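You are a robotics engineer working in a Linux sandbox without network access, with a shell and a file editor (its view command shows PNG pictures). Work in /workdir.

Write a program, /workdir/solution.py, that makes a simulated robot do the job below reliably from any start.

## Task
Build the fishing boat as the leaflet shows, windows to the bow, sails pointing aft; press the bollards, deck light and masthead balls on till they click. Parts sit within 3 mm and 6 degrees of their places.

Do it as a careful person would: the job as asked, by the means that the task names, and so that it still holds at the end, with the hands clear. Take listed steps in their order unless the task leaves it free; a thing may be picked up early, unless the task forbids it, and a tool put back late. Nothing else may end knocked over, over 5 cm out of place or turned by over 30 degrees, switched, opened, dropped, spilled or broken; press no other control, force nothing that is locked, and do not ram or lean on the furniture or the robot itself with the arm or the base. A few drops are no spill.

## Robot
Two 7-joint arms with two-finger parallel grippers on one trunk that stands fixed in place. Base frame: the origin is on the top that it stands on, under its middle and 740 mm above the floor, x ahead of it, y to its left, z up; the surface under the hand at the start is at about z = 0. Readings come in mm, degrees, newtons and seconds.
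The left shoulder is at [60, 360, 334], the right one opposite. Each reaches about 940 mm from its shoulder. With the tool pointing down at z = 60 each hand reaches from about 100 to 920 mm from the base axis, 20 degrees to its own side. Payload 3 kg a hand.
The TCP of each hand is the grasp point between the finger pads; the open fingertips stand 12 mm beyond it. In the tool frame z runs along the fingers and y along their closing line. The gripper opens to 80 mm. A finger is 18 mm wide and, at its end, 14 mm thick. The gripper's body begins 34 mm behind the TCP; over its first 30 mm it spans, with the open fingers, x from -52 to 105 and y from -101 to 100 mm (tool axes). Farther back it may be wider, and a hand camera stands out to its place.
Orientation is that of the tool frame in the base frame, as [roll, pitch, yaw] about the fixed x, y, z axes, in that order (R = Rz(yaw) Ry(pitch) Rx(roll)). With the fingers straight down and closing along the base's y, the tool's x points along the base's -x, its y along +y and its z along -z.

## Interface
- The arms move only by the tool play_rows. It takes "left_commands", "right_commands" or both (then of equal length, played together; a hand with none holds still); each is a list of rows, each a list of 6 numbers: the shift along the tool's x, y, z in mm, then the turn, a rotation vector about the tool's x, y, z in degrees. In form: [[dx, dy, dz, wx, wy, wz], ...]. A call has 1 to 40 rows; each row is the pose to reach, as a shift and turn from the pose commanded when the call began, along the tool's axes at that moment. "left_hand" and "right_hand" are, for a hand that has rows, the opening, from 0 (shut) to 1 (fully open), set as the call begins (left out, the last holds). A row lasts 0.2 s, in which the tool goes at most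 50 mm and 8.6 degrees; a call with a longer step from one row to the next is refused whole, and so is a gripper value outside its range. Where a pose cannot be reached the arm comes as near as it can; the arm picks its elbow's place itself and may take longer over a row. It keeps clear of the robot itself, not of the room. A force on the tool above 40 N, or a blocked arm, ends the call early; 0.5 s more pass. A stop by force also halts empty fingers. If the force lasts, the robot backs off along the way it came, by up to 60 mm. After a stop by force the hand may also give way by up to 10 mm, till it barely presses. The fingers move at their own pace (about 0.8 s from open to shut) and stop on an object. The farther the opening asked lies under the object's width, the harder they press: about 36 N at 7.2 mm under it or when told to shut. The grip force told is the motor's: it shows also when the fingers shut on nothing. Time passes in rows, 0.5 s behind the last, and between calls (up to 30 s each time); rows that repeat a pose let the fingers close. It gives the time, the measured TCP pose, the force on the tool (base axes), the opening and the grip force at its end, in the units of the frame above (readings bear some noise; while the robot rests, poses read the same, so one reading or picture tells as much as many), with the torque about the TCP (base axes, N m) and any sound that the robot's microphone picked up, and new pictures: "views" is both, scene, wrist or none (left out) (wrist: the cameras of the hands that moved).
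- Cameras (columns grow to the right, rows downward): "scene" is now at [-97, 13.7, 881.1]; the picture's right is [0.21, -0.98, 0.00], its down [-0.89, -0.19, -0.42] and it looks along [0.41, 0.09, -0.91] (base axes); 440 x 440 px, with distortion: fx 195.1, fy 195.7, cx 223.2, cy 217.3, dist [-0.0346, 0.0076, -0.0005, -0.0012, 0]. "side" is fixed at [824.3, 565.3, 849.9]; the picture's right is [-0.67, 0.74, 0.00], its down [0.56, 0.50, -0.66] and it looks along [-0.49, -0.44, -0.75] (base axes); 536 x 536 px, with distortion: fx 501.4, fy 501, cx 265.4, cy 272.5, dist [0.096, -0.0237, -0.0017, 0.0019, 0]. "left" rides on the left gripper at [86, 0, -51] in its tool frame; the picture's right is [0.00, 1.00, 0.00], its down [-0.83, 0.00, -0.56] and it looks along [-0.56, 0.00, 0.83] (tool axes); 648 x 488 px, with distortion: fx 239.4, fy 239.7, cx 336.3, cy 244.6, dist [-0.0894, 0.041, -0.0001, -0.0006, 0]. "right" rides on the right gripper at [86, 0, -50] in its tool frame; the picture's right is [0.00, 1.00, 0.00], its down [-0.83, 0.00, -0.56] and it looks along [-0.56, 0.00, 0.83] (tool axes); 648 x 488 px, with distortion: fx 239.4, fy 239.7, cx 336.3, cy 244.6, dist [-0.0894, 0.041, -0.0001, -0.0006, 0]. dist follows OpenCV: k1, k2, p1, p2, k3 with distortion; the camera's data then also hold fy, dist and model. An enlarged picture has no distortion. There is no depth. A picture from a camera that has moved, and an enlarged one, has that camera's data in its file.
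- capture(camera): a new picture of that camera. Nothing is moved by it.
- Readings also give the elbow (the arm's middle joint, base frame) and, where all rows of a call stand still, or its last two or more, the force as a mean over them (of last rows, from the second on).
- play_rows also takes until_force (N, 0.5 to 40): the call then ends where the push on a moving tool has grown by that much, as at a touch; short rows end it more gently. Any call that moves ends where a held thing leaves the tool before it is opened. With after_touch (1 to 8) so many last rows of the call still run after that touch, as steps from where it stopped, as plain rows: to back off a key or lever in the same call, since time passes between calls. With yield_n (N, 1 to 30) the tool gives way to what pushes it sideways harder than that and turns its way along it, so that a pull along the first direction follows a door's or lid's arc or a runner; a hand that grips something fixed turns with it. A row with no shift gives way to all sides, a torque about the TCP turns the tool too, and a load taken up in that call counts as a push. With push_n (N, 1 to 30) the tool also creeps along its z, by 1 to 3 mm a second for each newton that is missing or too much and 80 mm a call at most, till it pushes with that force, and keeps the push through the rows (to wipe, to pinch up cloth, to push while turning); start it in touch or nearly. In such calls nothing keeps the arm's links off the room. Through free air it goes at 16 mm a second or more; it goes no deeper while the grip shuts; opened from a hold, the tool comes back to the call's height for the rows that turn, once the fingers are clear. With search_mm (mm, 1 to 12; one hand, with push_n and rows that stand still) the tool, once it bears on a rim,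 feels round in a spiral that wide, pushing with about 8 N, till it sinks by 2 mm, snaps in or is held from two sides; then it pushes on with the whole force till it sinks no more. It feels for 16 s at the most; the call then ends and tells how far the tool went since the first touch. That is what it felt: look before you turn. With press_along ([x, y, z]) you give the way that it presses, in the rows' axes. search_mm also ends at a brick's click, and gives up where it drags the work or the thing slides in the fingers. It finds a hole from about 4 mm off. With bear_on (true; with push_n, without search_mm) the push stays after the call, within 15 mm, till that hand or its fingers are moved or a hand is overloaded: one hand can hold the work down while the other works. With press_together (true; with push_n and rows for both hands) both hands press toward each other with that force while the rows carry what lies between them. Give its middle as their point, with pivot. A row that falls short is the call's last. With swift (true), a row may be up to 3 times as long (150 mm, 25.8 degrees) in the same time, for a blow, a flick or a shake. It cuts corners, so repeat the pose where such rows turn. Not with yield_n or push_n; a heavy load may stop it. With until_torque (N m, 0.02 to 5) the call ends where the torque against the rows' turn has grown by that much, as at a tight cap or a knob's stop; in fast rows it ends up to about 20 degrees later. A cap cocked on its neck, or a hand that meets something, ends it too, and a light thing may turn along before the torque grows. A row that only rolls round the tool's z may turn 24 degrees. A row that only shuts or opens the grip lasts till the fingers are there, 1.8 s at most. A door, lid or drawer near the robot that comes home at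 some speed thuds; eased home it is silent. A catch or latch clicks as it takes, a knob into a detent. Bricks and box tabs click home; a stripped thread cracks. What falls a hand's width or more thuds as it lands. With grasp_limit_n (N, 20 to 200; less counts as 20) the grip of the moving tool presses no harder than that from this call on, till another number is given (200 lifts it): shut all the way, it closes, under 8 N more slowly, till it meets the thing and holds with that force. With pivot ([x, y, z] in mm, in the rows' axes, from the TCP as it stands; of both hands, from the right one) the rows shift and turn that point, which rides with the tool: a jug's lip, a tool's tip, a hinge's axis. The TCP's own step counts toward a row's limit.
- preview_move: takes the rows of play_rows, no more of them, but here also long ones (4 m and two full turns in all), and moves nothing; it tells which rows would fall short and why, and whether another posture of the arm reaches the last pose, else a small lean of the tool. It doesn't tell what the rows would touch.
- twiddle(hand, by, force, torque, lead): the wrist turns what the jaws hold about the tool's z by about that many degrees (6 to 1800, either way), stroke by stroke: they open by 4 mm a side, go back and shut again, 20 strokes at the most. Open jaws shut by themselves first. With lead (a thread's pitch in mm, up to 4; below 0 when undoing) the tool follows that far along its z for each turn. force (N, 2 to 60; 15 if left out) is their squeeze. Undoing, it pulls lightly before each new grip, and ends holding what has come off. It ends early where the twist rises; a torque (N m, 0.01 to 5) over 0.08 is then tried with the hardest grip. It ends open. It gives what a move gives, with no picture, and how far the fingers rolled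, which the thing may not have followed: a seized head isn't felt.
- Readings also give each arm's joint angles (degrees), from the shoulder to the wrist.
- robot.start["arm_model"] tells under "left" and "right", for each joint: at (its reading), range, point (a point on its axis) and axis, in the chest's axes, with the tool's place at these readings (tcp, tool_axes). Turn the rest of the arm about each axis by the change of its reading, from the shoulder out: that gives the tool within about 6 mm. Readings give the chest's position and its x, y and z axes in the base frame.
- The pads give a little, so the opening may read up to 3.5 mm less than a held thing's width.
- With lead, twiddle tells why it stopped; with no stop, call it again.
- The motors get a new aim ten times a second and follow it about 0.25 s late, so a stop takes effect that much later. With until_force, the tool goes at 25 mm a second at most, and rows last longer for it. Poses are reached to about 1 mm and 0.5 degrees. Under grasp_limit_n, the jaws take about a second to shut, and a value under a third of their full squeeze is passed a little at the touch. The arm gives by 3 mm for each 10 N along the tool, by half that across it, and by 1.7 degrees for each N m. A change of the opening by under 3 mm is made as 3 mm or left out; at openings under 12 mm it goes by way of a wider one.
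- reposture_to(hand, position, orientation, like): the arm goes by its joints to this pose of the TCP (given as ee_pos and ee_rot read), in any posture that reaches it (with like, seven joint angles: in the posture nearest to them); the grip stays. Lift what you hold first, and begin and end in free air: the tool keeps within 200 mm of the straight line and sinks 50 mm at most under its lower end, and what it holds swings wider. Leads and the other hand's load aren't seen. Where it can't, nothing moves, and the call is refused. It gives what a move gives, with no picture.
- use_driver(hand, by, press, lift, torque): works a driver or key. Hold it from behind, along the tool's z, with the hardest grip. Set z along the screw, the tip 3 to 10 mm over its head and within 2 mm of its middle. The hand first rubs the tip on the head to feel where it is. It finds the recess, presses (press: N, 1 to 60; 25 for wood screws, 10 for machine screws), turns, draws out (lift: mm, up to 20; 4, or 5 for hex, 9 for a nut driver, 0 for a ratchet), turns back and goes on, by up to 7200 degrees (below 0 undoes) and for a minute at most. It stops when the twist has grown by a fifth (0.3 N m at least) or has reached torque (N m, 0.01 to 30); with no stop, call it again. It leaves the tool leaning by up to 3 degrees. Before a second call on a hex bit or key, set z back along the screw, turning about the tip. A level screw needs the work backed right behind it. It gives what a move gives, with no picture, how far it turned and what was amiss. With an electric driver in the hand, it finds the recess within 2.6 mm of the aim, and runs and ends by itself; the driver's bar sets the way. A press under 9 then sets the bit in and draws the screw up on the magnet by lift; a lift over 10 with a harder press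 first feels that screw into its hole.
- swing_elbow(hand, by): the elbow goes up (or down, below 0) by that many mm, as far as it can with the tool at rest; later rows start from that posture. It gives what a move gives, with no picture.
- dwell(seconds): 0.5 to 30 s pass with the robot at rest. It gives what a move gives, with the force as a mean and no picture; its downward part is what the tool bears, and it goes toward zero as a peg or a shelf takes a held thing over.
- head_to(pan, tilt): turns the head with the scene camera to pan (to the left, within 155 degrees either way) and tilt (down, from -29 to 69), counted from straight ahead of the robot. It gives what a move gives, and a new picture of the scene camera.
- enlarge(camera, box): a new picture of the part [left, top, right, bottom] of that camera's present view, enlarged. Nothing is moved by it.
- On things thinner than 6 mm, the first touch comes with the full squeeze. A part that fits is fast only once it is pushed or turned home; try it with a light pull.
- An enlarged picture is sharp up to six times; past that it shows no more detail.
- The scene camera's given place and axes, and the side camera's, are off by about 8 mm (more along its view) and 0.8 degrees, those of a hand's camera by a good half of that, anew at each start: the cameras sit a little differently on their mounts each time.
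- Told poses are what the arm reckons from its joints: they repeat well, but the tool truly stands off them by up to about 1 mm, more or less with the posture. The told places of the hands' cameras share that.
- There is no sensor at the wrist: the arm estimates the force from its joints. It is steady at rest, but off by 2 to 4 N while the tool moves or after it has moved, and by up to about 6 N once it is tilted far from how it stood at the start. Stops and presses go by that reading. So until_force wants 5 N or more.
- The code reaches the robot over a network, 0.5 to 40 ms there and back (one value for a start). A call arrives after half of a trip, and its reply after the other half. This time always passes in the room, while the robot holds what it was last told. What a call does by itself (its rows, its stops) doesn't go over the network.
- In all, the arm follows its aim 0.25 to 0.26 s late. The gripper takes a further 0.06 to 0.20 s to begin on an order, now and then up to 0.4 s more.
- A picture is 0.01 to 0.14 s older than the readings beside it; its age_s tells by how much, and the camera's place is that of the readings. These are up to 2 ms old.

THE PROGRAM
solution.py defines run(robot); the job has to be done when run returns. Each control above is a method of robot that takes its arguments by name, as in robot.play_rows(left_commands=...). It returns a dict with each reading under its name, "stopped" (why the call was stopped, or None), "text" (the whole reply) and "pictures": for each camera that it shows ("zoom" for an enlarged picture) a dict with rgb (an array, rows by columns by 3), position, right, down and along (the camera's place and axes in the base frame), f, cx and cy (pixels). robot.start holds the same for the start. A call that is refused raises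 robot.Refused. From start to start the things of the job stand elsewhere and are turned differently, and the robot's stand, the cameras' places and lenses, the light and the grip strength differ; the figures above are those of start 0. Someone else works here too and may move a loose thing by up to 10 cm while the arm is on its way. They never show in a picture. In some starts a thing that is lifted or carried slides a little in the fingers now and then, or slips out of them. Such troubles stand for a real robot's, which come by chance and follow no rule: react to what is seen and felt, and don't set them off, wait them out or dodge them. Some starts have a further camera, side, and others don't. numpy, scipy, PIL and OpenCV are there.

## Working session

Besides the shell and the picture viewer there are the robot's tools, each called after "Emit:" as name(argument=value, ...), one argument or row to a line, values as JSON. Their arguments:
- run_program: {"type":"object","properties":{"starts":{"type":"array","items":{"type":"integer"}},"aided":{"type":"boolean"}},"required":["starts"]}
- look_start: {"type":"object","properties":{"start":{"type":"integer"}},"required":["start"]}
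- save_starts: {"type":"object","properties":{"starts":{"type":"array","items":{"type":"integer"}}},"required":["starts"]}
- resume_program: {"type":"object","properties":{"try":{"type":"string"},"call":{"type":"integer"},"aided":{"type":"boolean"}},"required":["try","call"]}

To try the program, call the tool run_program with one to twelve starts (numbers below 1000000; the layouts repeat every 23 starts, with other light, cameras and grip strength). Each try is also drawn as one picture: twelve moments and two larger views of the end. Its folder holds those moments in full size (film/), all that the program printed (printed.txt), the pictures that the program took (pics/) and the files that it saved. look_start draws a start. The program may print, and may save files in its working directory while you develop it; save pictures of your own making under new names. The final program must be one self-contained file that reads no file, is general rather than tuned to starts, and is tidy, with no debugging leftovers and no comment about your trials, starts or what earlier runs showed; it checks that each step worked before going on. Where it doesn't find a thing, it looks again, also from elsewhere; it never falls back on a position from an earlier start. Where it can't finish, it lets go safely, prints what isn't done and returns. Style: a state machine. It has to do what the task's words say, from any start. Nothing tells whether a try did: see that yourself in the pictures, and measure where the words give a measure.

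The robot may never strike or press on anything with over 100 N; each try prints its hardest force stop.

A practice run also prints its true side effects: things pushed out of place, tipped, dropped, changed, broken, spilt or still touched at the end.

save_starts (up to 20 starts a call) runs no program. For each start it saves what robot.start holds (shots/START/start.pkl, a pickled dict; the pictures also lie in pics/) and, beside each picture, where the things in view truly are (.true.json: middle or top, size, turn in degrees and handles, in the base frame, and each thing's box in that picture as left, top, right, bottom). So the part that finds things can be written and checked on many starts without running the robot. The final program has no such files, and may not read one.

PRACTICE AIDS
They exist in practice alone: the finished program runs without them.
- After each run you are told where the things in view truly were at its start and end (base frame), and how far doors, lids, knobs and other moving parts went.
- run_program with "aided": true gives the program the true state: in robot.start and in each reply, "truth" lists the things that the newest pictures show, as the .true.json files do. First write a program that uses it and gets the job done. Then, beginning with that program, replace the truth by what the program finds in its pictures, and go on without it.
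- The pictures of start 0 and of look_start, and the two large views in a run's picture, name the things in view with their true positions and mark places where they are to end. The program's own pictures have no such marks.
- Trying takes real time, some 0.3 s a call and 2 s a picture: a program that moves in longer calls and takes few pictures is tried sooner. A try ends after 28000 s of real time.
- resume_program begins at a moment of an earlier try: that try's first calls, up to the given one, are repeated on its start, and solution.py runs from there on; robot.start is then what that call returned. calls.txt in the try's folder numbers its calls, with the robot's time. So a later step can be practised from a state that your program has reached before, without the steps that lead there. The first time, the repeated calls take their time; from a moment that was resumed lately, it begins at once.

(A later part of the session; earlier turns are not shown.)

View /workdir/v/a.png

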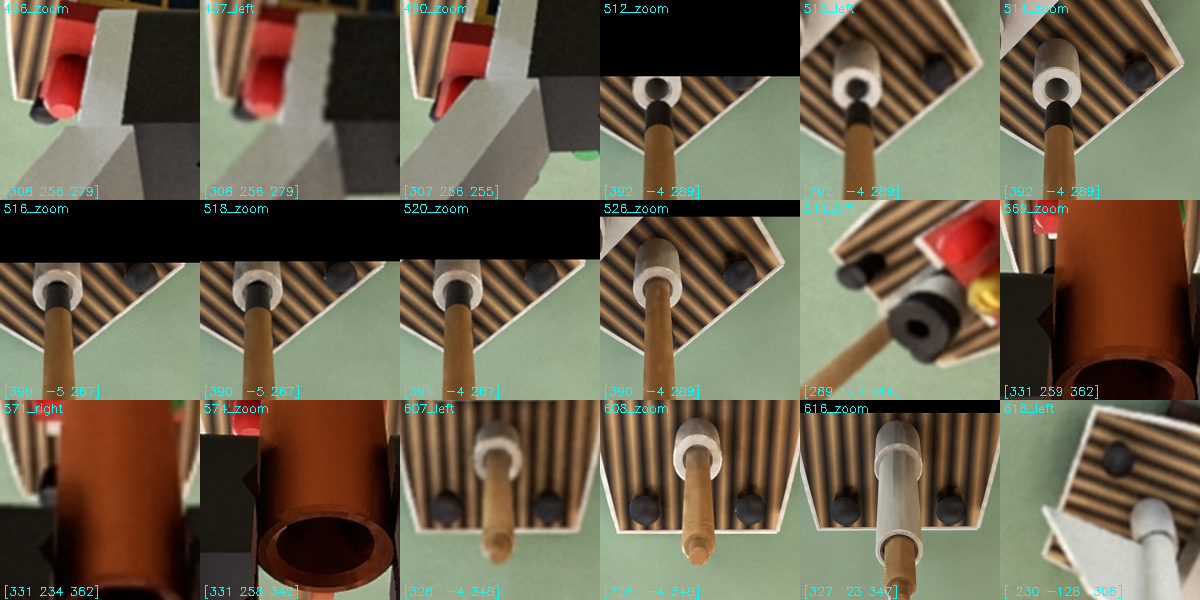

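Emit:
run_program(
  starts=[1067,1068,1069,1070,1071,1072,1073,1074,1075,1076,1077],
)

```text
start 1067: the program ran to its end; ended at 800 s after 553 calls; force stops 0; side effects: none; picture: runs/060_start1067/film.png
truly, at the start (base frame, mm): boat hull middle [272.0, 96.0, 68.0], turned -88.0 degrees; deckhouse middle [323.0, -319.0, 13.0], turned 134.0 degrees; wheelhouse middle [41.0, -188.0, 16.0], turned -138.0 degrees; cabin roof middle [280.0, -149.0, 8.0], turned 18.0 degrees; red side lamp middle [514.0, 158.0, 9.0], turned -64.0 degrees; green side lamp middle [265.0, 398.0, 9.0], turned -100.0 degrees; smokestack middle [375.0, -156.0, 23.0], turned 108.0 degrees; teal fish load middle [465.0, -163.0, 12.0], turned 118.0 degrees; orange fish load middle [563.0, -292.0, 12.0], turned 23.0 degrees; winch drum middle [144.0, -209.0, 11.0], turned 142.0 degrees; mast middle [415.0, 346.0, 82.0], turned -88.0 degrees; orange sail middle [343.0, 379.0, 54.0], turned -88.0 degrees; mast middle [408.0, 496.0, 82.0], turned -88.0 degrees; white sail middle [339.0, 483.0, 48.0], turned -88.0 degrees; mast collar middle [171.0, 358.0, 8.0], turned -156.0 degrees; deck light middle [465.0, 156.0, 8.0], turned 172.0 degrees
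truly, at the end (base frame, mm): boat hull middle [272.0, 96.0, 68.0], turned -88.0 degrees; deckhouse middle [270.0, 164.0, 75.0], turned -88.0 degrees; wheelhouse middle [271.0, 140.0, 104.0], turned -88.0 degrees; cabin roof middle [270.0, 140.0, 128.0], turned 92.0 degrees; red side lamp middle [291.0, 140.0, 137.0], turned -77.0 degrees; green side lamp middle [250.0, 139.0, 137.0], turned -68.0 degrees; smokestack middle [269.0, 187.0, 111.0], turned 156.0 degrees; teal fish load middle [273.0, 84.0, 74.0], turned 91.0 degrees; orange fish load middle [273.0, 47.0, 74.0], turned 93.0 degrees; winch drum middle [276.0, -43.0, 73.0], turned -141.0 degrees; mast middle [275.0, -5.0, 132.0], turned -150.0 degrees; orange sail middle [343.0, 379.0, 54.0], turned -88.0 degrees; mast middle [267.0, 234.0, 132.0], turned -149.0 degrees; white sail middle [266.0, 258.0, 133.0], turned -87.0 degrees; mast collar middle [171.0, 358.0, 8.0], turned -156.0 degrees; deck light middle [271.0, 140.0, 139.0], turned 2.0 degrees
Not done: mast collar, orange sail, fore masthead ball (no way to bring the mast collar to its place).

start 1068: the program ran to its end; ended at 938 s after 717 calls; force stops 0; side effects: none; picture: runs/060_start1068/film.png
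truly, at the start (base frame, mm): boat hull middle [285.0, -110.0, 68.0], turned -90.0 degrees; deckhouse middle [343.0, -579.0, 13.0], turned 71.0 degrees; wheelhouse middle [425.0, -244.0, 16.0], turned 72.0 degrees; cabin roof middle [90.0, -233.0, 8.0], turned 14.0 degrees; red side lamp middle [163.0, -12.0, 9.0], turned 150.0 degrees; green side lamp middle [338.0, 114.0, 9.0], turned -166.0 degrees; smokestack middle [375.0, -425.0, 23.0], turned -120.0 degrees; teal fish load middle [407.0, -23.0, 12.0], turned 40.0 degrees; orange fish load middle [313.0, -340.0, 12.0], turned 82.0 degrees; winch drum middle [426.0, -314.0, 11.0], turned 84.0 degrees; mast middle [389.0, 191.0, 82.0], turned -77.0 degrees; orange sail middle [313.0, 210.0, 54.0], turned -77.0 degrees; mast middle [356.0, 337.0, 82.0], turned -77.0 degrees; white sail middle [290.0, 312.0, 48.0], turned -77.0 degrees; mast collar middle [575.0, 186.0, 8.0], turned 80.0 degrees; deck light middle [248.0, -491.0, 8.0], turned -114.0 degrees
truly, at the end (base frame, mm): boat hull middle [285.0, -111.0, 68.0], turned -90.0 degrees; deckhouse middle [285.0, -44.0, 75.0], turned -90.0 degrees; wheelhouse middle [285.0, -67.0, 104.0], turned -90.0 degrees; cabin roof middle [285.0, -67.0, 128.0], turned 90.0 degrees; red side lamp middle [305.0, -67.0, 137.0], turned 150.0 degrees; green side lamp middle [265.0, -67.0, 137.0], turned 135.0 degrees; smokestack middle [285.0, -20.0, 111.0], turned -75.0 degrees; teal fish load middle [285.0, -123.0, 74.0], turned -90.0 degrees; orange fish load middle [286.0, -159.0, 74.0], turned 90.0 degrees; winch drum middle [285.0, -250.0, 73.0], turned 73.0 degrees; mast middle [286.0, -210.0, 132.0], turned -87.0 degrees; orange sail middle [287.0, -175.0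, 143.0], turned -91.0 degrees; mast middle [285.0, 27.0, 132.0], turned -17.0 degrees; white sail middle [284.0, 51.0, 133.0], turned -89.0 degrees; mast collar middle [286.0, -212.0, 94.0], turned 35.0 degrees; deck light middle [285.0, -67.0, 139.0], turned -14.0 degrees

start 1069: the program ran to its end; ended at 950 s after 703 calls; force stops 0; side effects: none; picture: runs/060_start1069/film.png
truly, at the start (base frame, mm): boat hull middle [258.0, 48.0, 68.0], turned -89.0 degrees; deckhouse middle [443.0, -336.0, 13.0], turned -78.0 degrees; wheelhouse middle [249.0, -294.0, 16.0], turned -93.0 degrees; cabin roof middle [521.0, -177.0, 8.0], turned 100.0 degrees; red side lamp middle [390.0, 169.0, 9.0], turned -25.0 degrees; green side lamp middle [391.0, 92.0, 9.0], turned 151.0 degrees; smokestack middle [412.0, -151.0, 23.0], turned -150.0 degrees; teal fish load middle [390.0, -63.0, 12.0], turned 108.0 degrees; orange fish load middle [355.0, -172.0, 12.0], turned 10.0 degrees; winch drum middle [155.0, -72.0, 11.0], turned 137.0 degrees; mast middle [338.0, 399.0, 82.0], turned -87.0 degrees; orange sail middle [266.0, 431.0, 54.0], turned -87.0 degrees; mast middle [330.0, 549.0, 82.0], turned -87.0 degrees; white sail middle [260.0, 535.0, 48.0], turned -87.0 degrees; mast collar middle [498.0, 440.0, 8.0], turned 72.0 degrees; deck light middle [298.0, -392.0, 8.0], turned -27.0 degrees
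truly, at the end (base frame, mm): boat hull middle [258.0, 48.0, 68.0], turned -89.0 degrees; deckhouse middle [257.0, 115.0, 75.0], turned -89.0 degrees; wheelhouse middle [257.0, 92.0, 104.0], turned -89.0 degrees; cabin roof middle [258.0, 92.0, 128.0], turned 91.0 degrees; red side lamp middle [279.0, 93.0, 137.0], turned -9.0 degrees; green side lamp middle [237.0, 92.0, 137.0], turned 152.0 degrees; smokestack middle [256.0, 138.0, 111.0], turned -104.0 degrees; teal fish load middle [258.0, 37.0, 74.0], turned 92.0 degrees; orange fish load middle [260.0, -2.0, 74.0], turned 91.0 degrees; winch drum middle [261.0, -92.0, 73.0], turned -163.0 degrees; mast middle [260.0, -52.0, 132.0], turned 32.0 degrees; orange sail middle [259.0, -16.0, 143.0], turned -89.0 degrees; mast middle [256.0, 185.0, 132.0], turned -167.0 degrees; white sail middle [256.0, 210.0, 133.0], turned -89.0 degrees; mast collar middle [260.0, -53.0, 94.0], turned -63.0 degrees; deck light middle [258.0, 92.0, 139.0], turned 16.0 degrees

start 1070: the program ran to its end; ended at 996 s after 731 calls; force stops 0; side effects: none; picture: runs/060_start1070/film.png
truly, at the start (base frame, mm): boat hull middle [295.0, 3.0, 68.0], turned -88.0 degrees; deckhouse middle [48.0, -111.0, 13.0], turned 36.0 degrees; wheelhouse middle [335.0, -375.0, 16.0], turned 155.0 degrees; cabin roof middle [175.0, -126.0, 8.0], turned 85.0 degrees; red side lamp middle [95.0, 75.0, 9.0], turned -39.0 degrees; green side lamp middle [167.0, 157.0, 9.0], turned -86.0 degrees; smokestack middle [463.0, -114.0, 23.0], turned -26.0 degrees; teal fish load middle [173.0, -277.0, 12.0], turned -47.0 degrees; orange fish load middle [361.0, -279.0, 12.0], turned -16.0 degrees; winch drum middle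 [412.0, -342.0, 11.0], turned 153.0 degrees; mast middle [461.0, 268.0, 82.0], turned -114.0 degrees; orange sail middle [411.0, 330.0, 54.0], turned -114.0 degrees; mast middle [522.0, 405.0, 82.0], turned -114.0 degrees; white sail middle [453.0, 425.0, 48.0], turned -114.0 degrees; mast collar middle [277.0, 297.0, 8.0], turned -173.0 degrees; deck light middle [216.0, -397.0, 8.0], turned -89.0 degrees
truly, at the end (base frame, mm): boat hull middle [295.0, 3.0, 68.0], turned -88.0 degrees; deckhouse middle [293.0, 71.0, 75.0], turned -88.0 degrees; wheelhouse middle [294.0, 47.0, 104.0], turned -88.0 degrees; cabin roof middle [293.0, 47.0, 128.0], turned -88.0 degrees; red side lamp middle [313.0, 48.0, 137.0], turned -67.0 degrees; green side lamp middle [273.0, 46.0, 137.0], turned -129.0 degrees; smokestack middle [292.0, 94.0, 111.0], turned -14.0 degrees; teal fish load middle [296.0, -9.0, 74.0], turned -88.0 degrees; orange fish load middle [296.0, -47.0, 74.0], turned -88.0 degrees; winch drum middle [300.0, -136.0, 73.0], turned 155.0 degrees; mast middle [299.0, -96.0, 132.0], turned -90.0 degrees; orange sail middle [298.0, -60.0, 143.0], turned -88.0 degrees; mast middle [291.0, 141.0, 132.0], turned -163.0 degrees; white sail middle [290.0, 165.0, 133.0], turned -89.0 degrees; mast collar middle [299.0, -97.0, 94.0], turned -170.0 degrees; deck light middle [294.0, 47.0, 140.0], turned -11.0 degrees

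start 1071: the program ran to its end; ended at 943 s after 720 calls; force stops 0; side effects: none; picture: runs/060_start1071/film.png
truly, at the start (base frame, mm): boat hull middle [285.0, -10.0, 68.0], turned -90.0 degrees; deckhouse middle [273.0, -457.0, 13.0], turned -104.0 degrees; wheelhouse middle [388.0, -214.0, 16.0], turned -150.0 degrees; cabin roof middle [399.0, -114.0, 8.0], turned 87.0 degrees; red side lamp middle [114.0, -28.0, 9.0], turned 122.0 degrees; green side lamp middle [221.0, 343.0, 9.0], turned 119.0 degrees; smokestack middle [423.0, -290.0, 23.0], turned 166.0 degrees; teal fish load middle [235.0, -312.0, 12.0], turned -103.0 degrees; orange fish load middle [492.0, -184.0, 12.0], turned 180.0 degrees; winch drum middle [58.0, -113.0, 11.0], turned -57.0 degrees; mast middle [456.0, 275.0, 82.0], turned -101.0 degrees; orange sail middle [395.0, 324.0, 54.0], turned -101.0 degrees; mast middle [485.0, 422.0, 82.0], turned -101.0 degrees; white sail middle [414.0, 425.0, 48.0], turned -101.0 degrees; mast collar middle [166.0, 128.0, 8.0], turned -72.0 degrees; deck light middle [126.0, -98.0, 8.0], turned 5.0 degrees
truly, at the end (base frame, mm): boat hull middle [285.0, -11.0, 68.0], turned -90.0 degrees; deckhouse middle [284.0, 57.0, 75.0], turned 90.0 degrees; wheelhouse middle [285.0, 33.0, 104.0], turned -90.0 degrees; cabin roof middle [285.0, 34.0, 128.0], turned 90.0 degrees; red side lamp middle [306.0, 33.0, 137.0], turned 167.0 degrees; green side lamp middle [265.0, 34.0, 137.0], turned 164.0 degrees; smokestack middle [285.0, 80.0, 111.0], turned -149.0 degrees; teal fish load middle [285.0, -23.0, 74.0], turned 90.0 degrees; orange fish load middle [285.0, -60.0, 74.0], turned -90.0 degrees; winch drum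 middle [285.0, -150.0, 73.0], turned -103.0 degrees; mast middle [285.0, -110.0, 132.0], turned -132.0 degrees; orange sail middle [285.0, -74.0, 143.0], turned -89.0 degrees; mast middle [285.0, 127.0, 132.0], turned -134.0 degrees; white sail middle [285.0, 151.0, 134.0], turned -89.0 degrees; mast collar middle [285.0, -112.0, 94.0], turned 142.0 degrees; deck light middle [285.0, 33.0, 139.0], turned -14.0 degrees

start 1072: the program ran to its end; ended at 914 s after 710 calls; force stops 0; side effects: none; picture: runs/060_start1072/film.png
truly, at the start (base frame, mm): boat hull middle [278.0, 78.0, 68.0], turned 91.0 degrees; deckhouse middle [142.0, -100.0, 13.0], turned 151.0 degrees; wheelhouse middle [143.0, -235.0, 16.0], turned 135.0 degrees; cabin roof middle [108.0, 106.0, 8.0], turned 20.0 degrees; red side lamp middle [385.0, 103.0, 9.0], turned -5.0 degrees; green side lamp middle [472.0, 308.0, 9.0], turned -137.0 degrees; smokestack middle [385.0, -42.0, 23.0], turned 3.0 degrees; teal fish load middle [299.0, -388.0, 12.0], turned 144.0 degrees; orange fish load middle [354.0, -160.0, 12.0], turned -59.0 degrees; winch drum middle [470.0, -132.0, 11.0], turned -129.0 degrees; mast middle [363.0, 346.0, 82.0], turned -68.0 degrees; orange sail middle [285.0, 353.0, 54.0], turned -68.0 degrees; mast middle [307.0, 485.0, 82.0], turned -68.0 degrees; white sail middle [246.0, 449.0, 48.0], turned -68.0 degrees; mast collar middle [117.0, 225.0, 8.0], turned -17.0 degrees; deck light middle [401.0, 28.0, 8.0], turned 89.0 degrees
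truly, at the end (base frame, mm): boat hull middle [278.0, 78.0, 68.0], turned 91.0 degrees; deckhouse middle [279.0, 10.0, 75.0], turned -89.0 degrees; wheelhouse middle [279.0, 34.0, 104.0], turned 91.0 degrees; cabin roof middle [279.0, 33.0, 128.0], turned -89.0 degrees; red side lamp middle [258.0, 33.0, 137.0], turned 12.0 degrees; green side lamp middle [299.0, 34.0, 137.0], turned -150.0 degrees; smokestack middle [280.0, -13.0, 111.0], turned 3.0 degrees; teal fish load middle [277.0, 88.0, 74.0], turned -89.0 degrees; orange fish load middle [278.0, 127.0, 74.0], turned 91.0 degrees; winch drum middle [276.0, 217.0, 73.0], turned -67.0 degrees; mast middle [277.0, 178.0, 132.0], turned -62.0 degrees; orange sail middle [277.0, 143.0, 143.0], turned 91.0 degrees; mast middle [281.0, -60.0, 132.0], turned -161.0 degrees; white sail middle [280.0, -84.0, 133.0], turned 90.0 degrees; mast collar middle [277.0, 179.0, 94.0], turned 44.0 degrees; deck light middle [279.0, 34.0, 139.0], turned 31.0 degrees

start 1073: the program ran to its end; ended at 1128 s after 763 calls; force stops 0; side effects: none; picture: runs/060_start1073/film.png
truly, at the start (base frame, mm): boat hull middle [268.0, 93.0, 68.0], turned -96.0 degrees; deckhouse middle [209.0, -266.0, 13.0], turned 116.0 degrees; wheelhouse middle [225.0, -166.0, 16.0], turned -6.0 degrees; cabin roof middle [315.0, -393.0, 8.0], turned 175.0 degrees; red side lamp middle [378.0, 45.0, 9.0], turned -175.0 degrees; green side lamp middle [263.0, 454.0, 9.0], turned 68.0 degrees; smokestack middle [72.0, -52.0, 23.0], turned -66.0 degrees; teal fish load middle [475.0, -65.0, 12.0], turned -49.0 degrees; orange fish load middle [410.0, -222.0, 12.0], turned -121.0 degrees; winch drum middle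 [445.0, 78.0, 11.0], turned 164.0 degrees; mast middle [481.0, 364.0, 82.0], turned -106.0 degrees; orange sail middle [423.0, 417.0, 54.0], turned -106.0 degrees; mast middle [521.0, 508.0, 82.0], turned -106.0 degrees; white sail middle [451.0, 517.0, 48.0], turned -106.0 degrees; mast collar middle [152.0, 146.0, 8.0], turned 5.0 degrees; deck light middle [63.0, -109.0, 8.0], turned 172.0 degrees
truly, at the end (base frame, mm): boat hull middle [283.0, 66.0, 68.0], turned -108.0 degrees; deckhouse middle [304.0, 130.0, 75.0], turned -107.0 degrees; wheelhouse middle [296.0, 108.0, 104.0], turned -107.0 degrees; cabin roof middle [297.0, 108.0, 128.0], turned 72.0 degrees; red side lamp middle [317.0, 102.0, 137.0], turned -162.0 degrees; green side lamp middle [277.0, 115.0, 137.0], turned 23.0 degrees; smokestack middle [311.0, 153.0, 111.0], turned -9.0 degrees; teal fish load middle [279.0, 55.0, 74.0], turned -107.0 degrees; orange fish load middle [268.0, 18.0, 74.0], turned -107.0 degrees; winch drum middle [241.0, -66.0, 73.0], turned 131.0 degrees; mast middle [253.0, -28.0, 132.0], turned 163.0 degrees; orange sail middle [263.0, 6.0, 143.0], turned -107.0 degrees; mast middle [325.0, 198.0, 132.0], turned -135.0 degrees; white sail middle [332.0, 221.0, 134.0], turned -107.0 degrees; mast collar middle [252.0, -30.0, 94.0], turned 33.0 degrees; deck light middle [296.0, 108.0, 139.0], turned -4.0 degrees

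start 1074: the program ran to its end; ended at 840 s after 634 calls; force stops 0; side effects: none; picture: runs/060_start1074/film.png
truly, at the start (base frame, mm): boat hull middle [285.0, -10.0, 68.0], turned -90.0 degrees; deckhouse middle [162.0, -125.0, 13.0], turned 55.0 degrees; wheelhouse middle [251.0, -278.0, 16.0], turned 153.0 degrees; cabin roof middle [417.0, -86.0, 8.0], turned 146.0 degrees; red side lamp middle [428.0, 150.0, 9.0], turned -115.0 degrees; green side lamp middle [577.0, 330.0, 9.0], turned 85.0 degrees; smokestack middle [296.0, -417.0, 23.0], turned -30.0 degrees; teal fish load middle [426.0, 46.0, 12.0], turned 162.0 degrees; orange fish load middle [393.0, -356.0, 12.0], turned -139.0 degrees; winch drum middle [507.0, -44.0, 11.0], turned -124.0 degrees; mast middle [348.0, 286.0, 82.0], turned -113.0 degrees; orange sail middle [298.0, 346.0, 54.0], turned -113.0 degrees; mast middle [407.0, 424.0, 82.0], turned -113.0 degrees; white sail middle [338.0, 442.0, 48.0], turned -113.0 degrees; mast collar middle [145.0, 10.0, 8.0], turned -126.0 degrees; deck light middle [185.0, -471.0, 8.0], turned 38.0 degrees
truly, at the end (base frame, mm): boat hull middle [285.0, -11.0, 68.0], turned -90.0 degrees; deckhouse middle [284.0, 57.0, 75.0], turned -90.0 degrees; wheelhouse middle [285.0, 34.0, 104.0], turned -90.0 degrees; cabin roof middle [285.0, 33.0, 128.0], turned 92.0 degrees; red side lamp middle [306.0, 34.0, 137.0], turned -68.0 degrees; green side lamp middle [265.0, 32.0, 137.0], turned 10.0 degrees; smokestack middle [285.0, 80.0, 111.0], turned -105.0 degrees; teal fish load middle [285.0, -23.0, 74.0], turned 90.0 degrees; orange fish load middle [285.0, -60.0, 74.0], turned -89.0 degrees; winch drum middle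 [285.0, -150.0, 73.0], turned -170.0 degrees; mast middle [285.0, -110.0, 132.0], turned -77.0 degrees; orange sail middle [284.0, -74.0, 143.0], turned -89.0 degrees; mast middle [285.0, 127.0, 132.0], turned -119.0 degrees; white sail middle [284.0, 151.0, 133.0], turned -89.0 degrees; mast collar middle [285.0, -111.0, 94.0], turned -38.0 degrees; deck light middle [285.0, 34.0, 140.0], turned 91.0 degrees

start 1075: the program ran to its end; ended at 871 s after 658 calls; force stops 0; side effects: none; picture: runs/060_start1075/film.png
truly, at the start (base frame, mm): boat hull middle [234.0, 77.0, 68.0], turned -87.0 degrees; deckhouse middle [256.0, -187.0, 13.0], turned 27.0 degrees; wheelhouse middle [355.0, -150.0, 16.0], turned 59.0 degrees; cabin roof middle [268.0, -446.0, 8.0], turned -150.0 degrees; red side lamp middle [348.0, 67.0, 9.0], turned -176.0 degrees; green side lamp middle [139.0, -4.0, 9.0], turned -133.0 degrees; smokestack middle [437.0, -340.0, 23.0], turned 142.0 degrees; teal fish load middle [73.0, -149.0, 12.0], turned -7.0 degrees; orange fish load middle [277.0, -345.0, 12.0], turned 110.0 degrees; winch drum middle [110.0, -92.0, 11.0], turned 39.0 degrees; mast middle [273.0, 314.0, 82.0], turned -105.0 degrees; orange sail middle [214.0, 366.0, 54.0], turned -105.0 degrees; mast middle [311.0, 459.0, 82.0], turned -105.0 degrees; white sail middle [240.0, 467.0, 48.0], turned -105.0 degrees; mast collar middle [400.0, 447.0, 8.0], turned -39.0 degrees; deck light middle [432.0, -218.0, 8.0], turned 39.0 degrees
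truly, at the end (base frame, mm): boat hull middle [234.0, 78.0, 68.0], turned -87.0 degrees; deckhouse middle [229.0, 145.0, 75.0], turned -87.0 degrees; wheelhouse middle [231.0, 122.0, 104.0], turned -86.0 degrees; cabin roof middle [231.0, 122.0, 128.0], turned -87.0 degrees; red side lamp middle [252.0, 123.0, 137.0], turned -157.0 degrees; green side lamp middle [211.0, 121.0, 137.0], turned -161.0 degrees; smokestack middle [228.0, 169.0, 111.0], turned -139.0 degrees; teal fish load middle [234.0, 66.0, 74.0], turned -86.0 degrees; orange fish load middle [236.0, 28.0, 74.0], turned 93.0 degrees; winch drum middle [242.0, -62.0, 73.0], turned 73.0 degrees; mast middle [241.0, -22.0, 132.0], turned -59.0 degrees; orange sail middle [240.0, 14.0, 143.0], turned -88.0 degrees; mast middle [225.0, 215.0, 132.0], turned -18.0 degrees; white sail middle [224.0, 239.0, 133.0], turned -87.0 degrees; mast collar middle [240.0, -23.0, 94.0], turned -110.0 degrees; deck light middle [231.0, 121.0, 139.0], turned 4.0 degrees

start 1076: the program ran to its end; ended at 1150 s after 793 calls; force stops 0; side effects: none; picture: runs/060_start1076/film.png
truly, at the start (base frame, mm): boat hull middle [195.0, 75.0, 68.0], turned 62.0 degrees; deckhouse middle [479.0, -138.0, 13.0], turned 93.0 degrees; wheelhouse middle [439.0, -321.0, 16.0], turned 87.0 degrees; cabin roof middle [444.0, -417.0, 8.0], turned 73.0 degrees; red side lamp middle [366.0, 126.0, 9.0], turned 80.0 degrees; green side lamp middle [391.0, 237.0, 9.0], turned -151.0 degrees; smokestack middle [151.0, -152.0, 23.0], turned -17.0 degrees; teal fish load middle [97.0, -201.0, 12.0], turned -13.0 degrees; orange fish load middle [229.0, -230.0, 12.0], turned 102.0 degrees; winch drum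 middle [632.0, -158.0, 11.0], turned 164.0 degrees; mast middle [339.0, 328.0, 82.0], turned -80.0 degrees; orange sail middle [264.0, 351.0, 54.0], turned -80.0 degrees; mast middle [314.0, 476.0, 82.0], turned -80.0 degrees; white sail middle [247.0, 454.0, 48.0], turned -80.0 degrees; mast collar middle [528.0, 348.0, 8.0], turned -134.0 degrees; deck light middle [303.0, -499.0, 8.0], turned -166.0 degrees
truly, at the end (base frame, mm): boat hull middle [195.0, 75.0, 68.0], turned 62.0 degrees; deckhouse middle [164.0, 15.0, 75.0], turned 62.0 degrees; wheelhouse middle [175.0, 36.0, 104.0], turned 62.0 degrees; cabin roof middle [175.0, 36.0, 128.0], turned 62.0 degrees; red side lamp middle [157.0, 45.0, 137.0], turned 52.0 degrees; green side lamp middle [193.0, 26.0, 137.0], turned -149.0 degrees; smokestack middle [153.0, -6.0, 111.0], turned -37.0 degrees; teal fish load middle [200.0, 85.0, 74.0], turned 62.0 degrees; orange fish load middle [219.0, 119.0, 74.0], turned 62.0 degrees; winch drum middle [260.0, 198.0, 73.0], turned -104.0 degrees; mast middle [243.0, 164.0, 132.0], turned -90.0 degrees; orange sail middle [227.0, 132.0, 144.0], turned 64.0 degrees; mast middle [130.0, -47.0, 132.0], turned -98.0 degrees; white sail middle [119.0, -68.0, 133.0], turned 62.0 degrees; mast collar middle [243.0, 165.0, 94.0], turned 48.0 degrees; deck light middle [175.0, 36.0, 139.0], turned -35.0 degrees

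start 1077: the program ran to its end; ended at 888 s after 676 calls; force stops 0; side effects: none; picture: runs/060_start1077/film.png
truly, at the start (base frame, mm): boat hull middle [285.0, -11.0, 68.0], turned -90.0 degrees; deckhouse middle [143.0, 10.0, 13.0], turned 59.0 degrees; wheelhouse middle [218.0, -324.0, 16.0], turned -24.0 degrees; cabin roof middle [341.0, -454.0, 8.0], turned -81.0 degrees; red side lamp middle [305.0, 451.0, 9.0], turned 92.0 degrees; green side lamp middle [571.0, 376.0, 9.0], turned 127.0 degrees; smokestack middle [460.0, -133.0, 23.0], turned -24.0 degrees; teal fish load middle [524.0, -416.0, 12.0], turned 36.0 degrees; orange fish load middle [379.0, -271.0, 12.0], turned -17.0 degrees; winch drum middle [389.0, -338.0, 11.0], turned 111.0 degrees; mast middle [485.0, 270.0, 82.0], turned -81.0 degrees; orange sail middle [410.0, 295.0, 54.0], turned -81.0 degrees; mast middle [462.0, 418.0, 82.0], turned -81.0 degrees; white sail middle [394.0, 398.0, 48.0], turned -81.0 degrees; mast collar middle [294.0, 212.0, 8.0], turned 176.0 degrees; deck light middle [278.0, -235.0, 8.0], turned 64.0 degrees
truly, at the end (base frame, mm): boat hull middle [285.0, -11.0, 68.0], turned -90.0 degrees; deckhouse middle [285.0, 57.0, 75.0], turned -90.0 degrees; wheelhouse middle [285.0, 34.0, 104.0], turned -89.0 degrees; cabin roof middle [285.0, 34.0, 128.0], turned 88.0 degrees; red side lamp middle [305.0, 33.0, 137.0], turned 76.0 degrees; green side lamp middle [265.0, 34.0, 137.0], turned 94.0 degrees; smokestack middle [285.0, 80.0, 111.0], turned 20.0 degrees; teal fish load middle [285.0, -22.0, 74.0], turned 90.0 degrees; orange fish load middle [284.0, -60.0, 74.0], turned -90.0 degrees; winch drum middle [285.0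, -150.0, 73.0], turned 81.0 degrees; mast middle [285.0, -110.0, 132.0], turned -152.0 degrees; orange sail middle [285.0, -74.0, 143.0], turned -89.0 degrees; mast middle [285.0, 127.0, 132.0], turned -150.0 degrees; white sail middle [285.0, 151.0, 133.0], turned -90.0 degrees; mast collar middle [285.0, -111.0, 94.0], turned 134.0 degrees; deck light middle [284.0, 33.0, 139.0], turned -14.0 degrees
```

```bash
cd /workdir && wc -c runs/060_start*/printed.txt | tail -12 && ARGS="1068:285,-111,-90 1069:258,48,-89 1070:295,3,-88 1071:285,-11,-90 1072:278,78,91 1073:283,66,-108 1074:285,-11,-90 1075:234,78,-87 1076:195,75,62 1077:285,-11,-90"; (python3 dev/e1.py 60 $ARGS & python3 dev/e2.py 60 $ARGS & python3 dev/g1.py 60_1067 171 358 8 130 0 600 36 & wait)
```

```text
103 runs/060_start1067/printed.txt
  0 runs/060_start1068/printed.txt
  0 runs/060_start1069/printed.txt
  0 runs/060_start1070/printed.txt
  0 runs/060_start1071/printed.txt
  0 runs/060_start1072/printed.txt
  0 runs/060_start1073/printed.txt
  0 runs/060_start1074/printed.txt
  0 runs/060_start1075/printed.txt
  0 runs/060_start1076/printed.txt
  0 runs/060_start1077/printed.txt
103 total
65
```

View /workdir/v/e0.png

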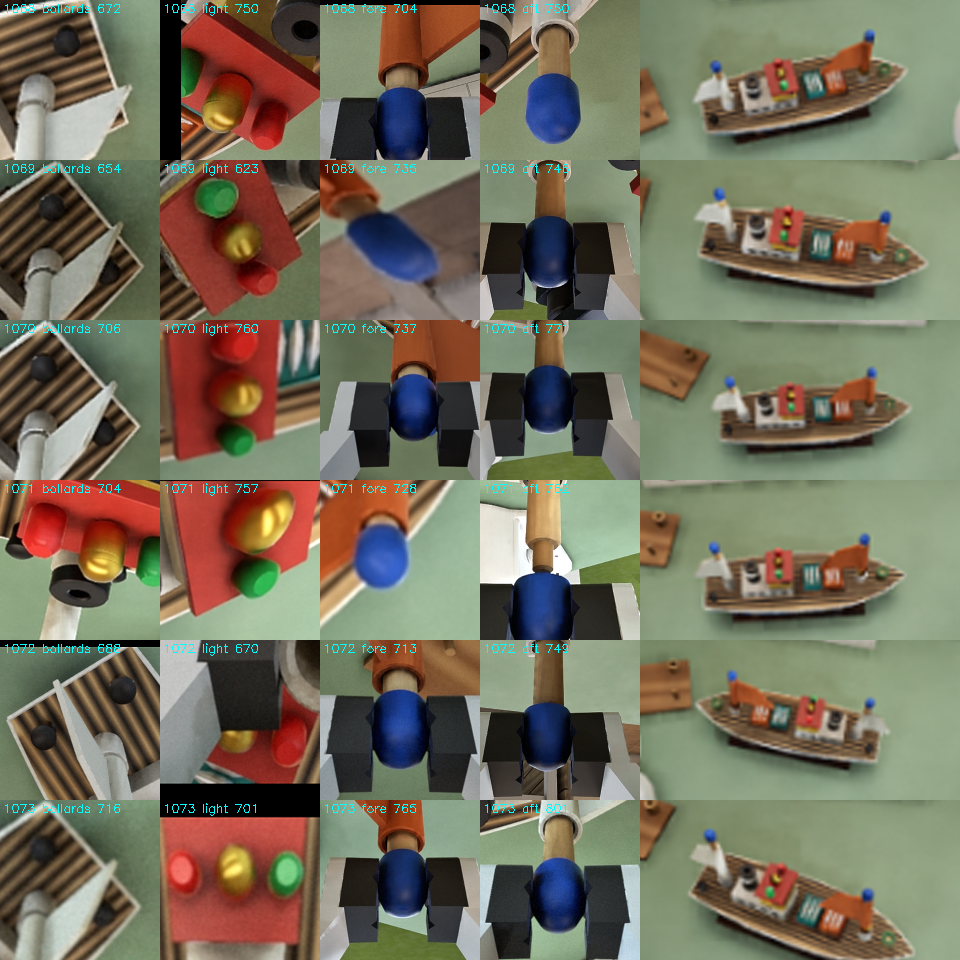

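View /workdir/v/e1.png

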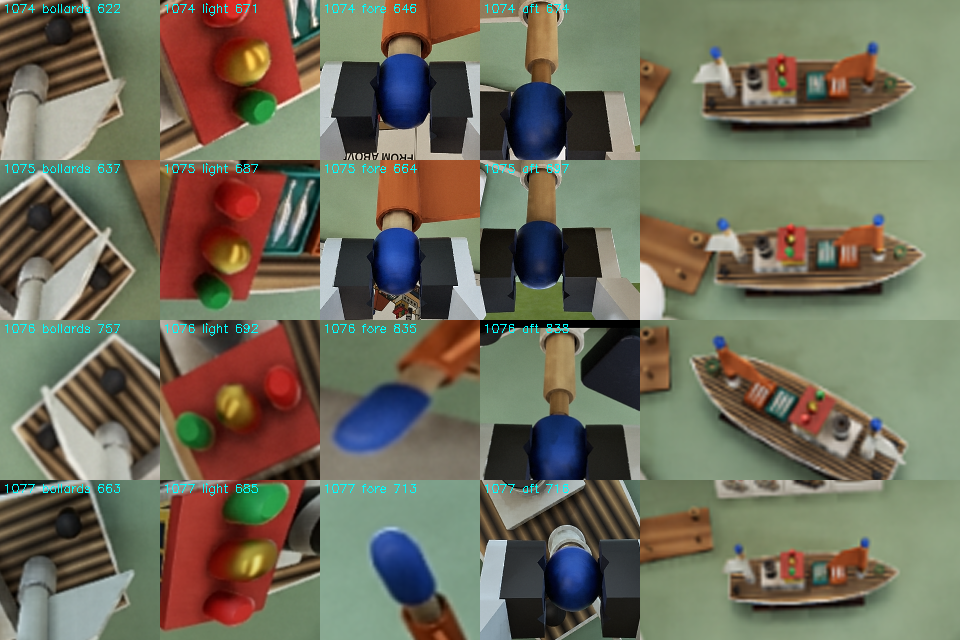

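View /workdir/v/e2.png

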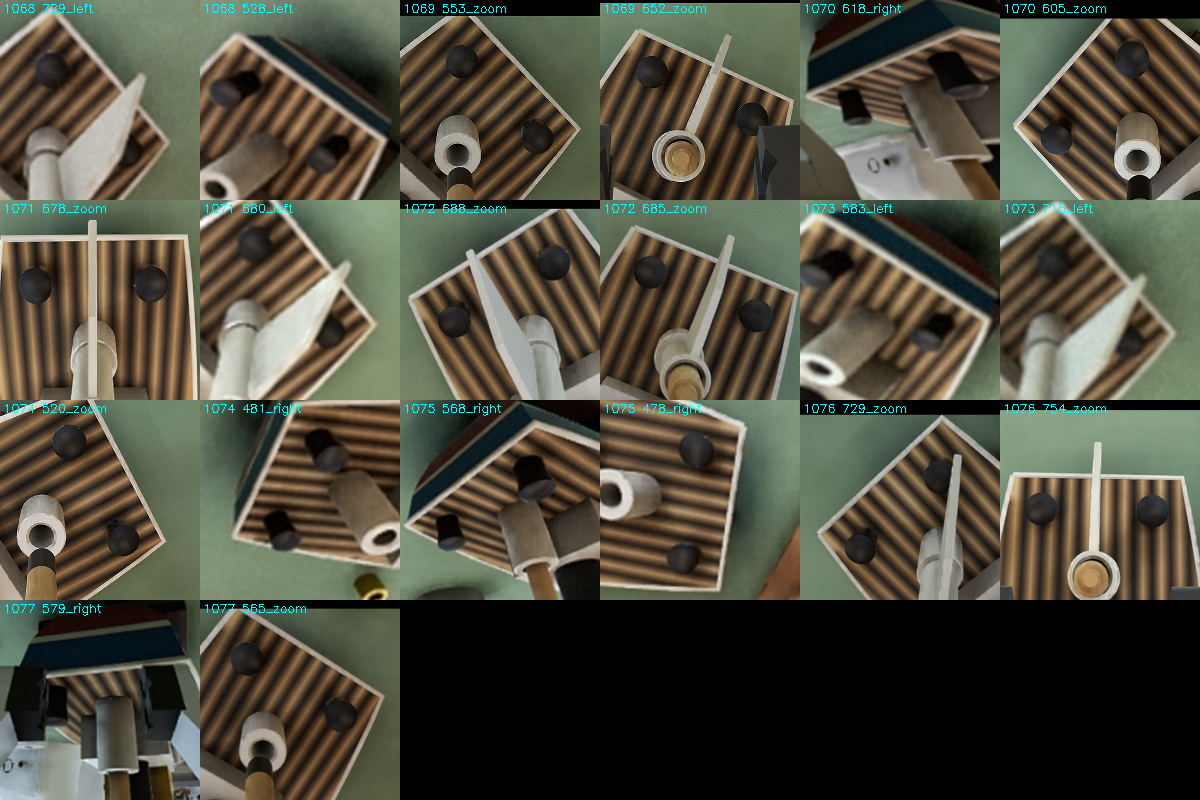

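View /workdir/v/a.png

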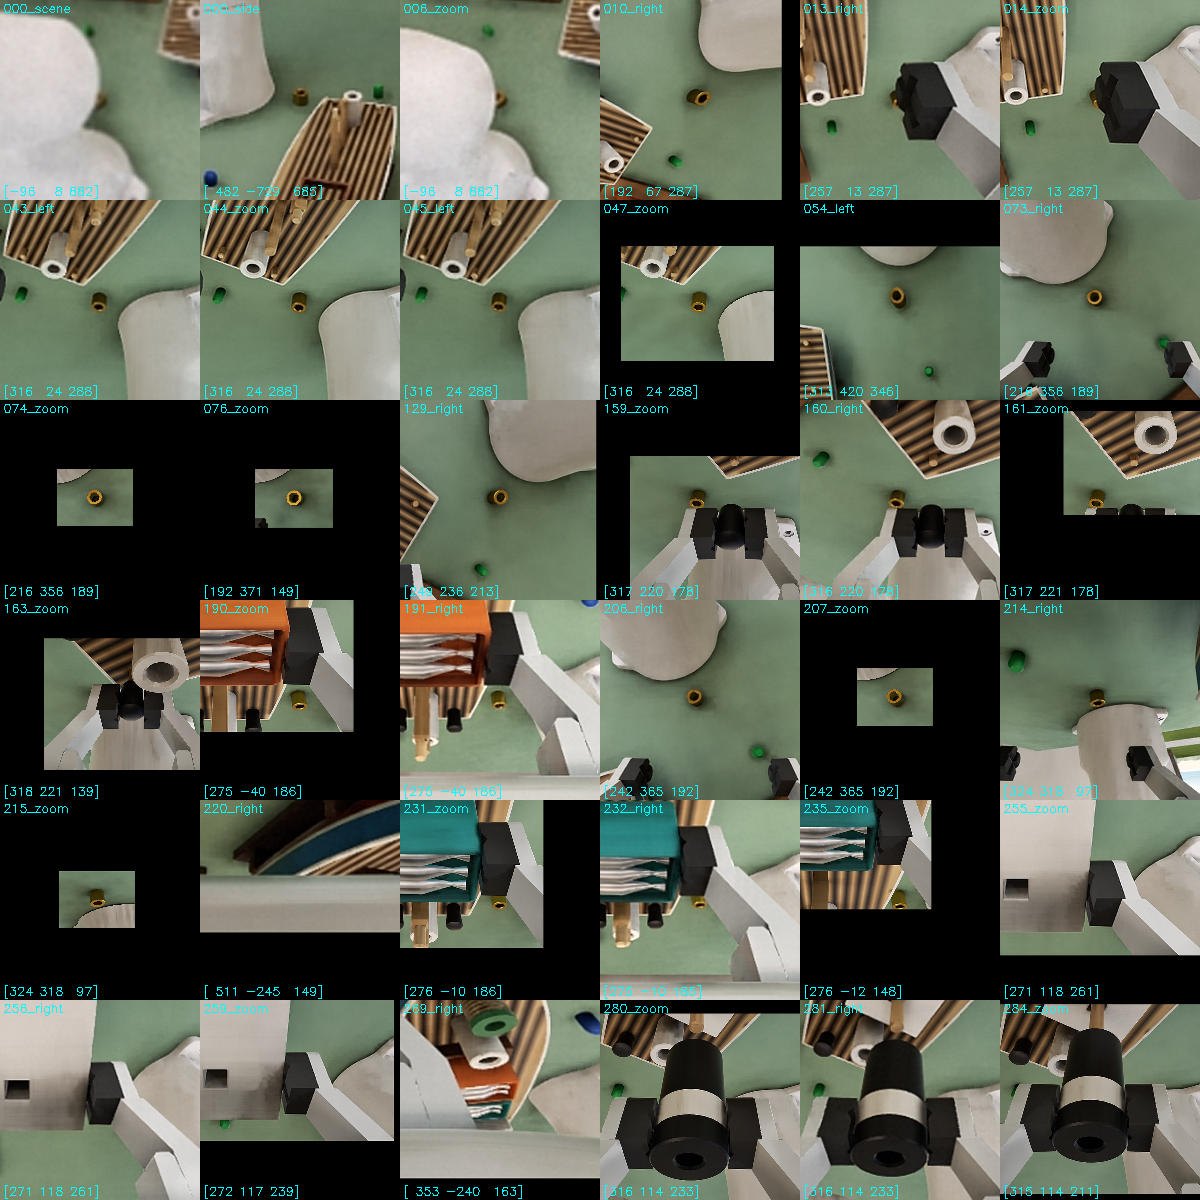

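```bash
cd /workdir && cmp solution.py runs/060_start1077/solution.py && echo "same as tested" && python3 dev/lint.py && grep -n -i "truth\|open(\|imwrite\|pickle\|print(" solution.py; python3 - <<'E'
import os
os.system('python3 dev/g1.py 59_1061 287 99 135 150 430 790 48 wide')
E
```

```text
same as tested
unused top []
3197:        print(f"Not done: {', '.join(step.name for step in self.todo)} ({self.trouble}).")
14
```

View /workdir/v/a.png

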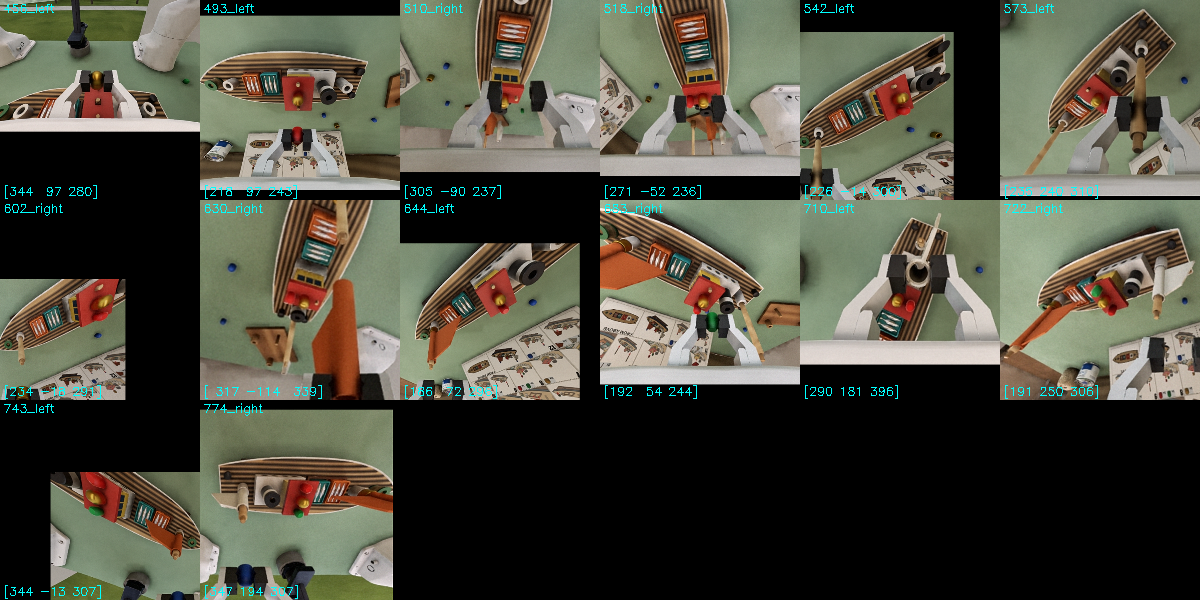

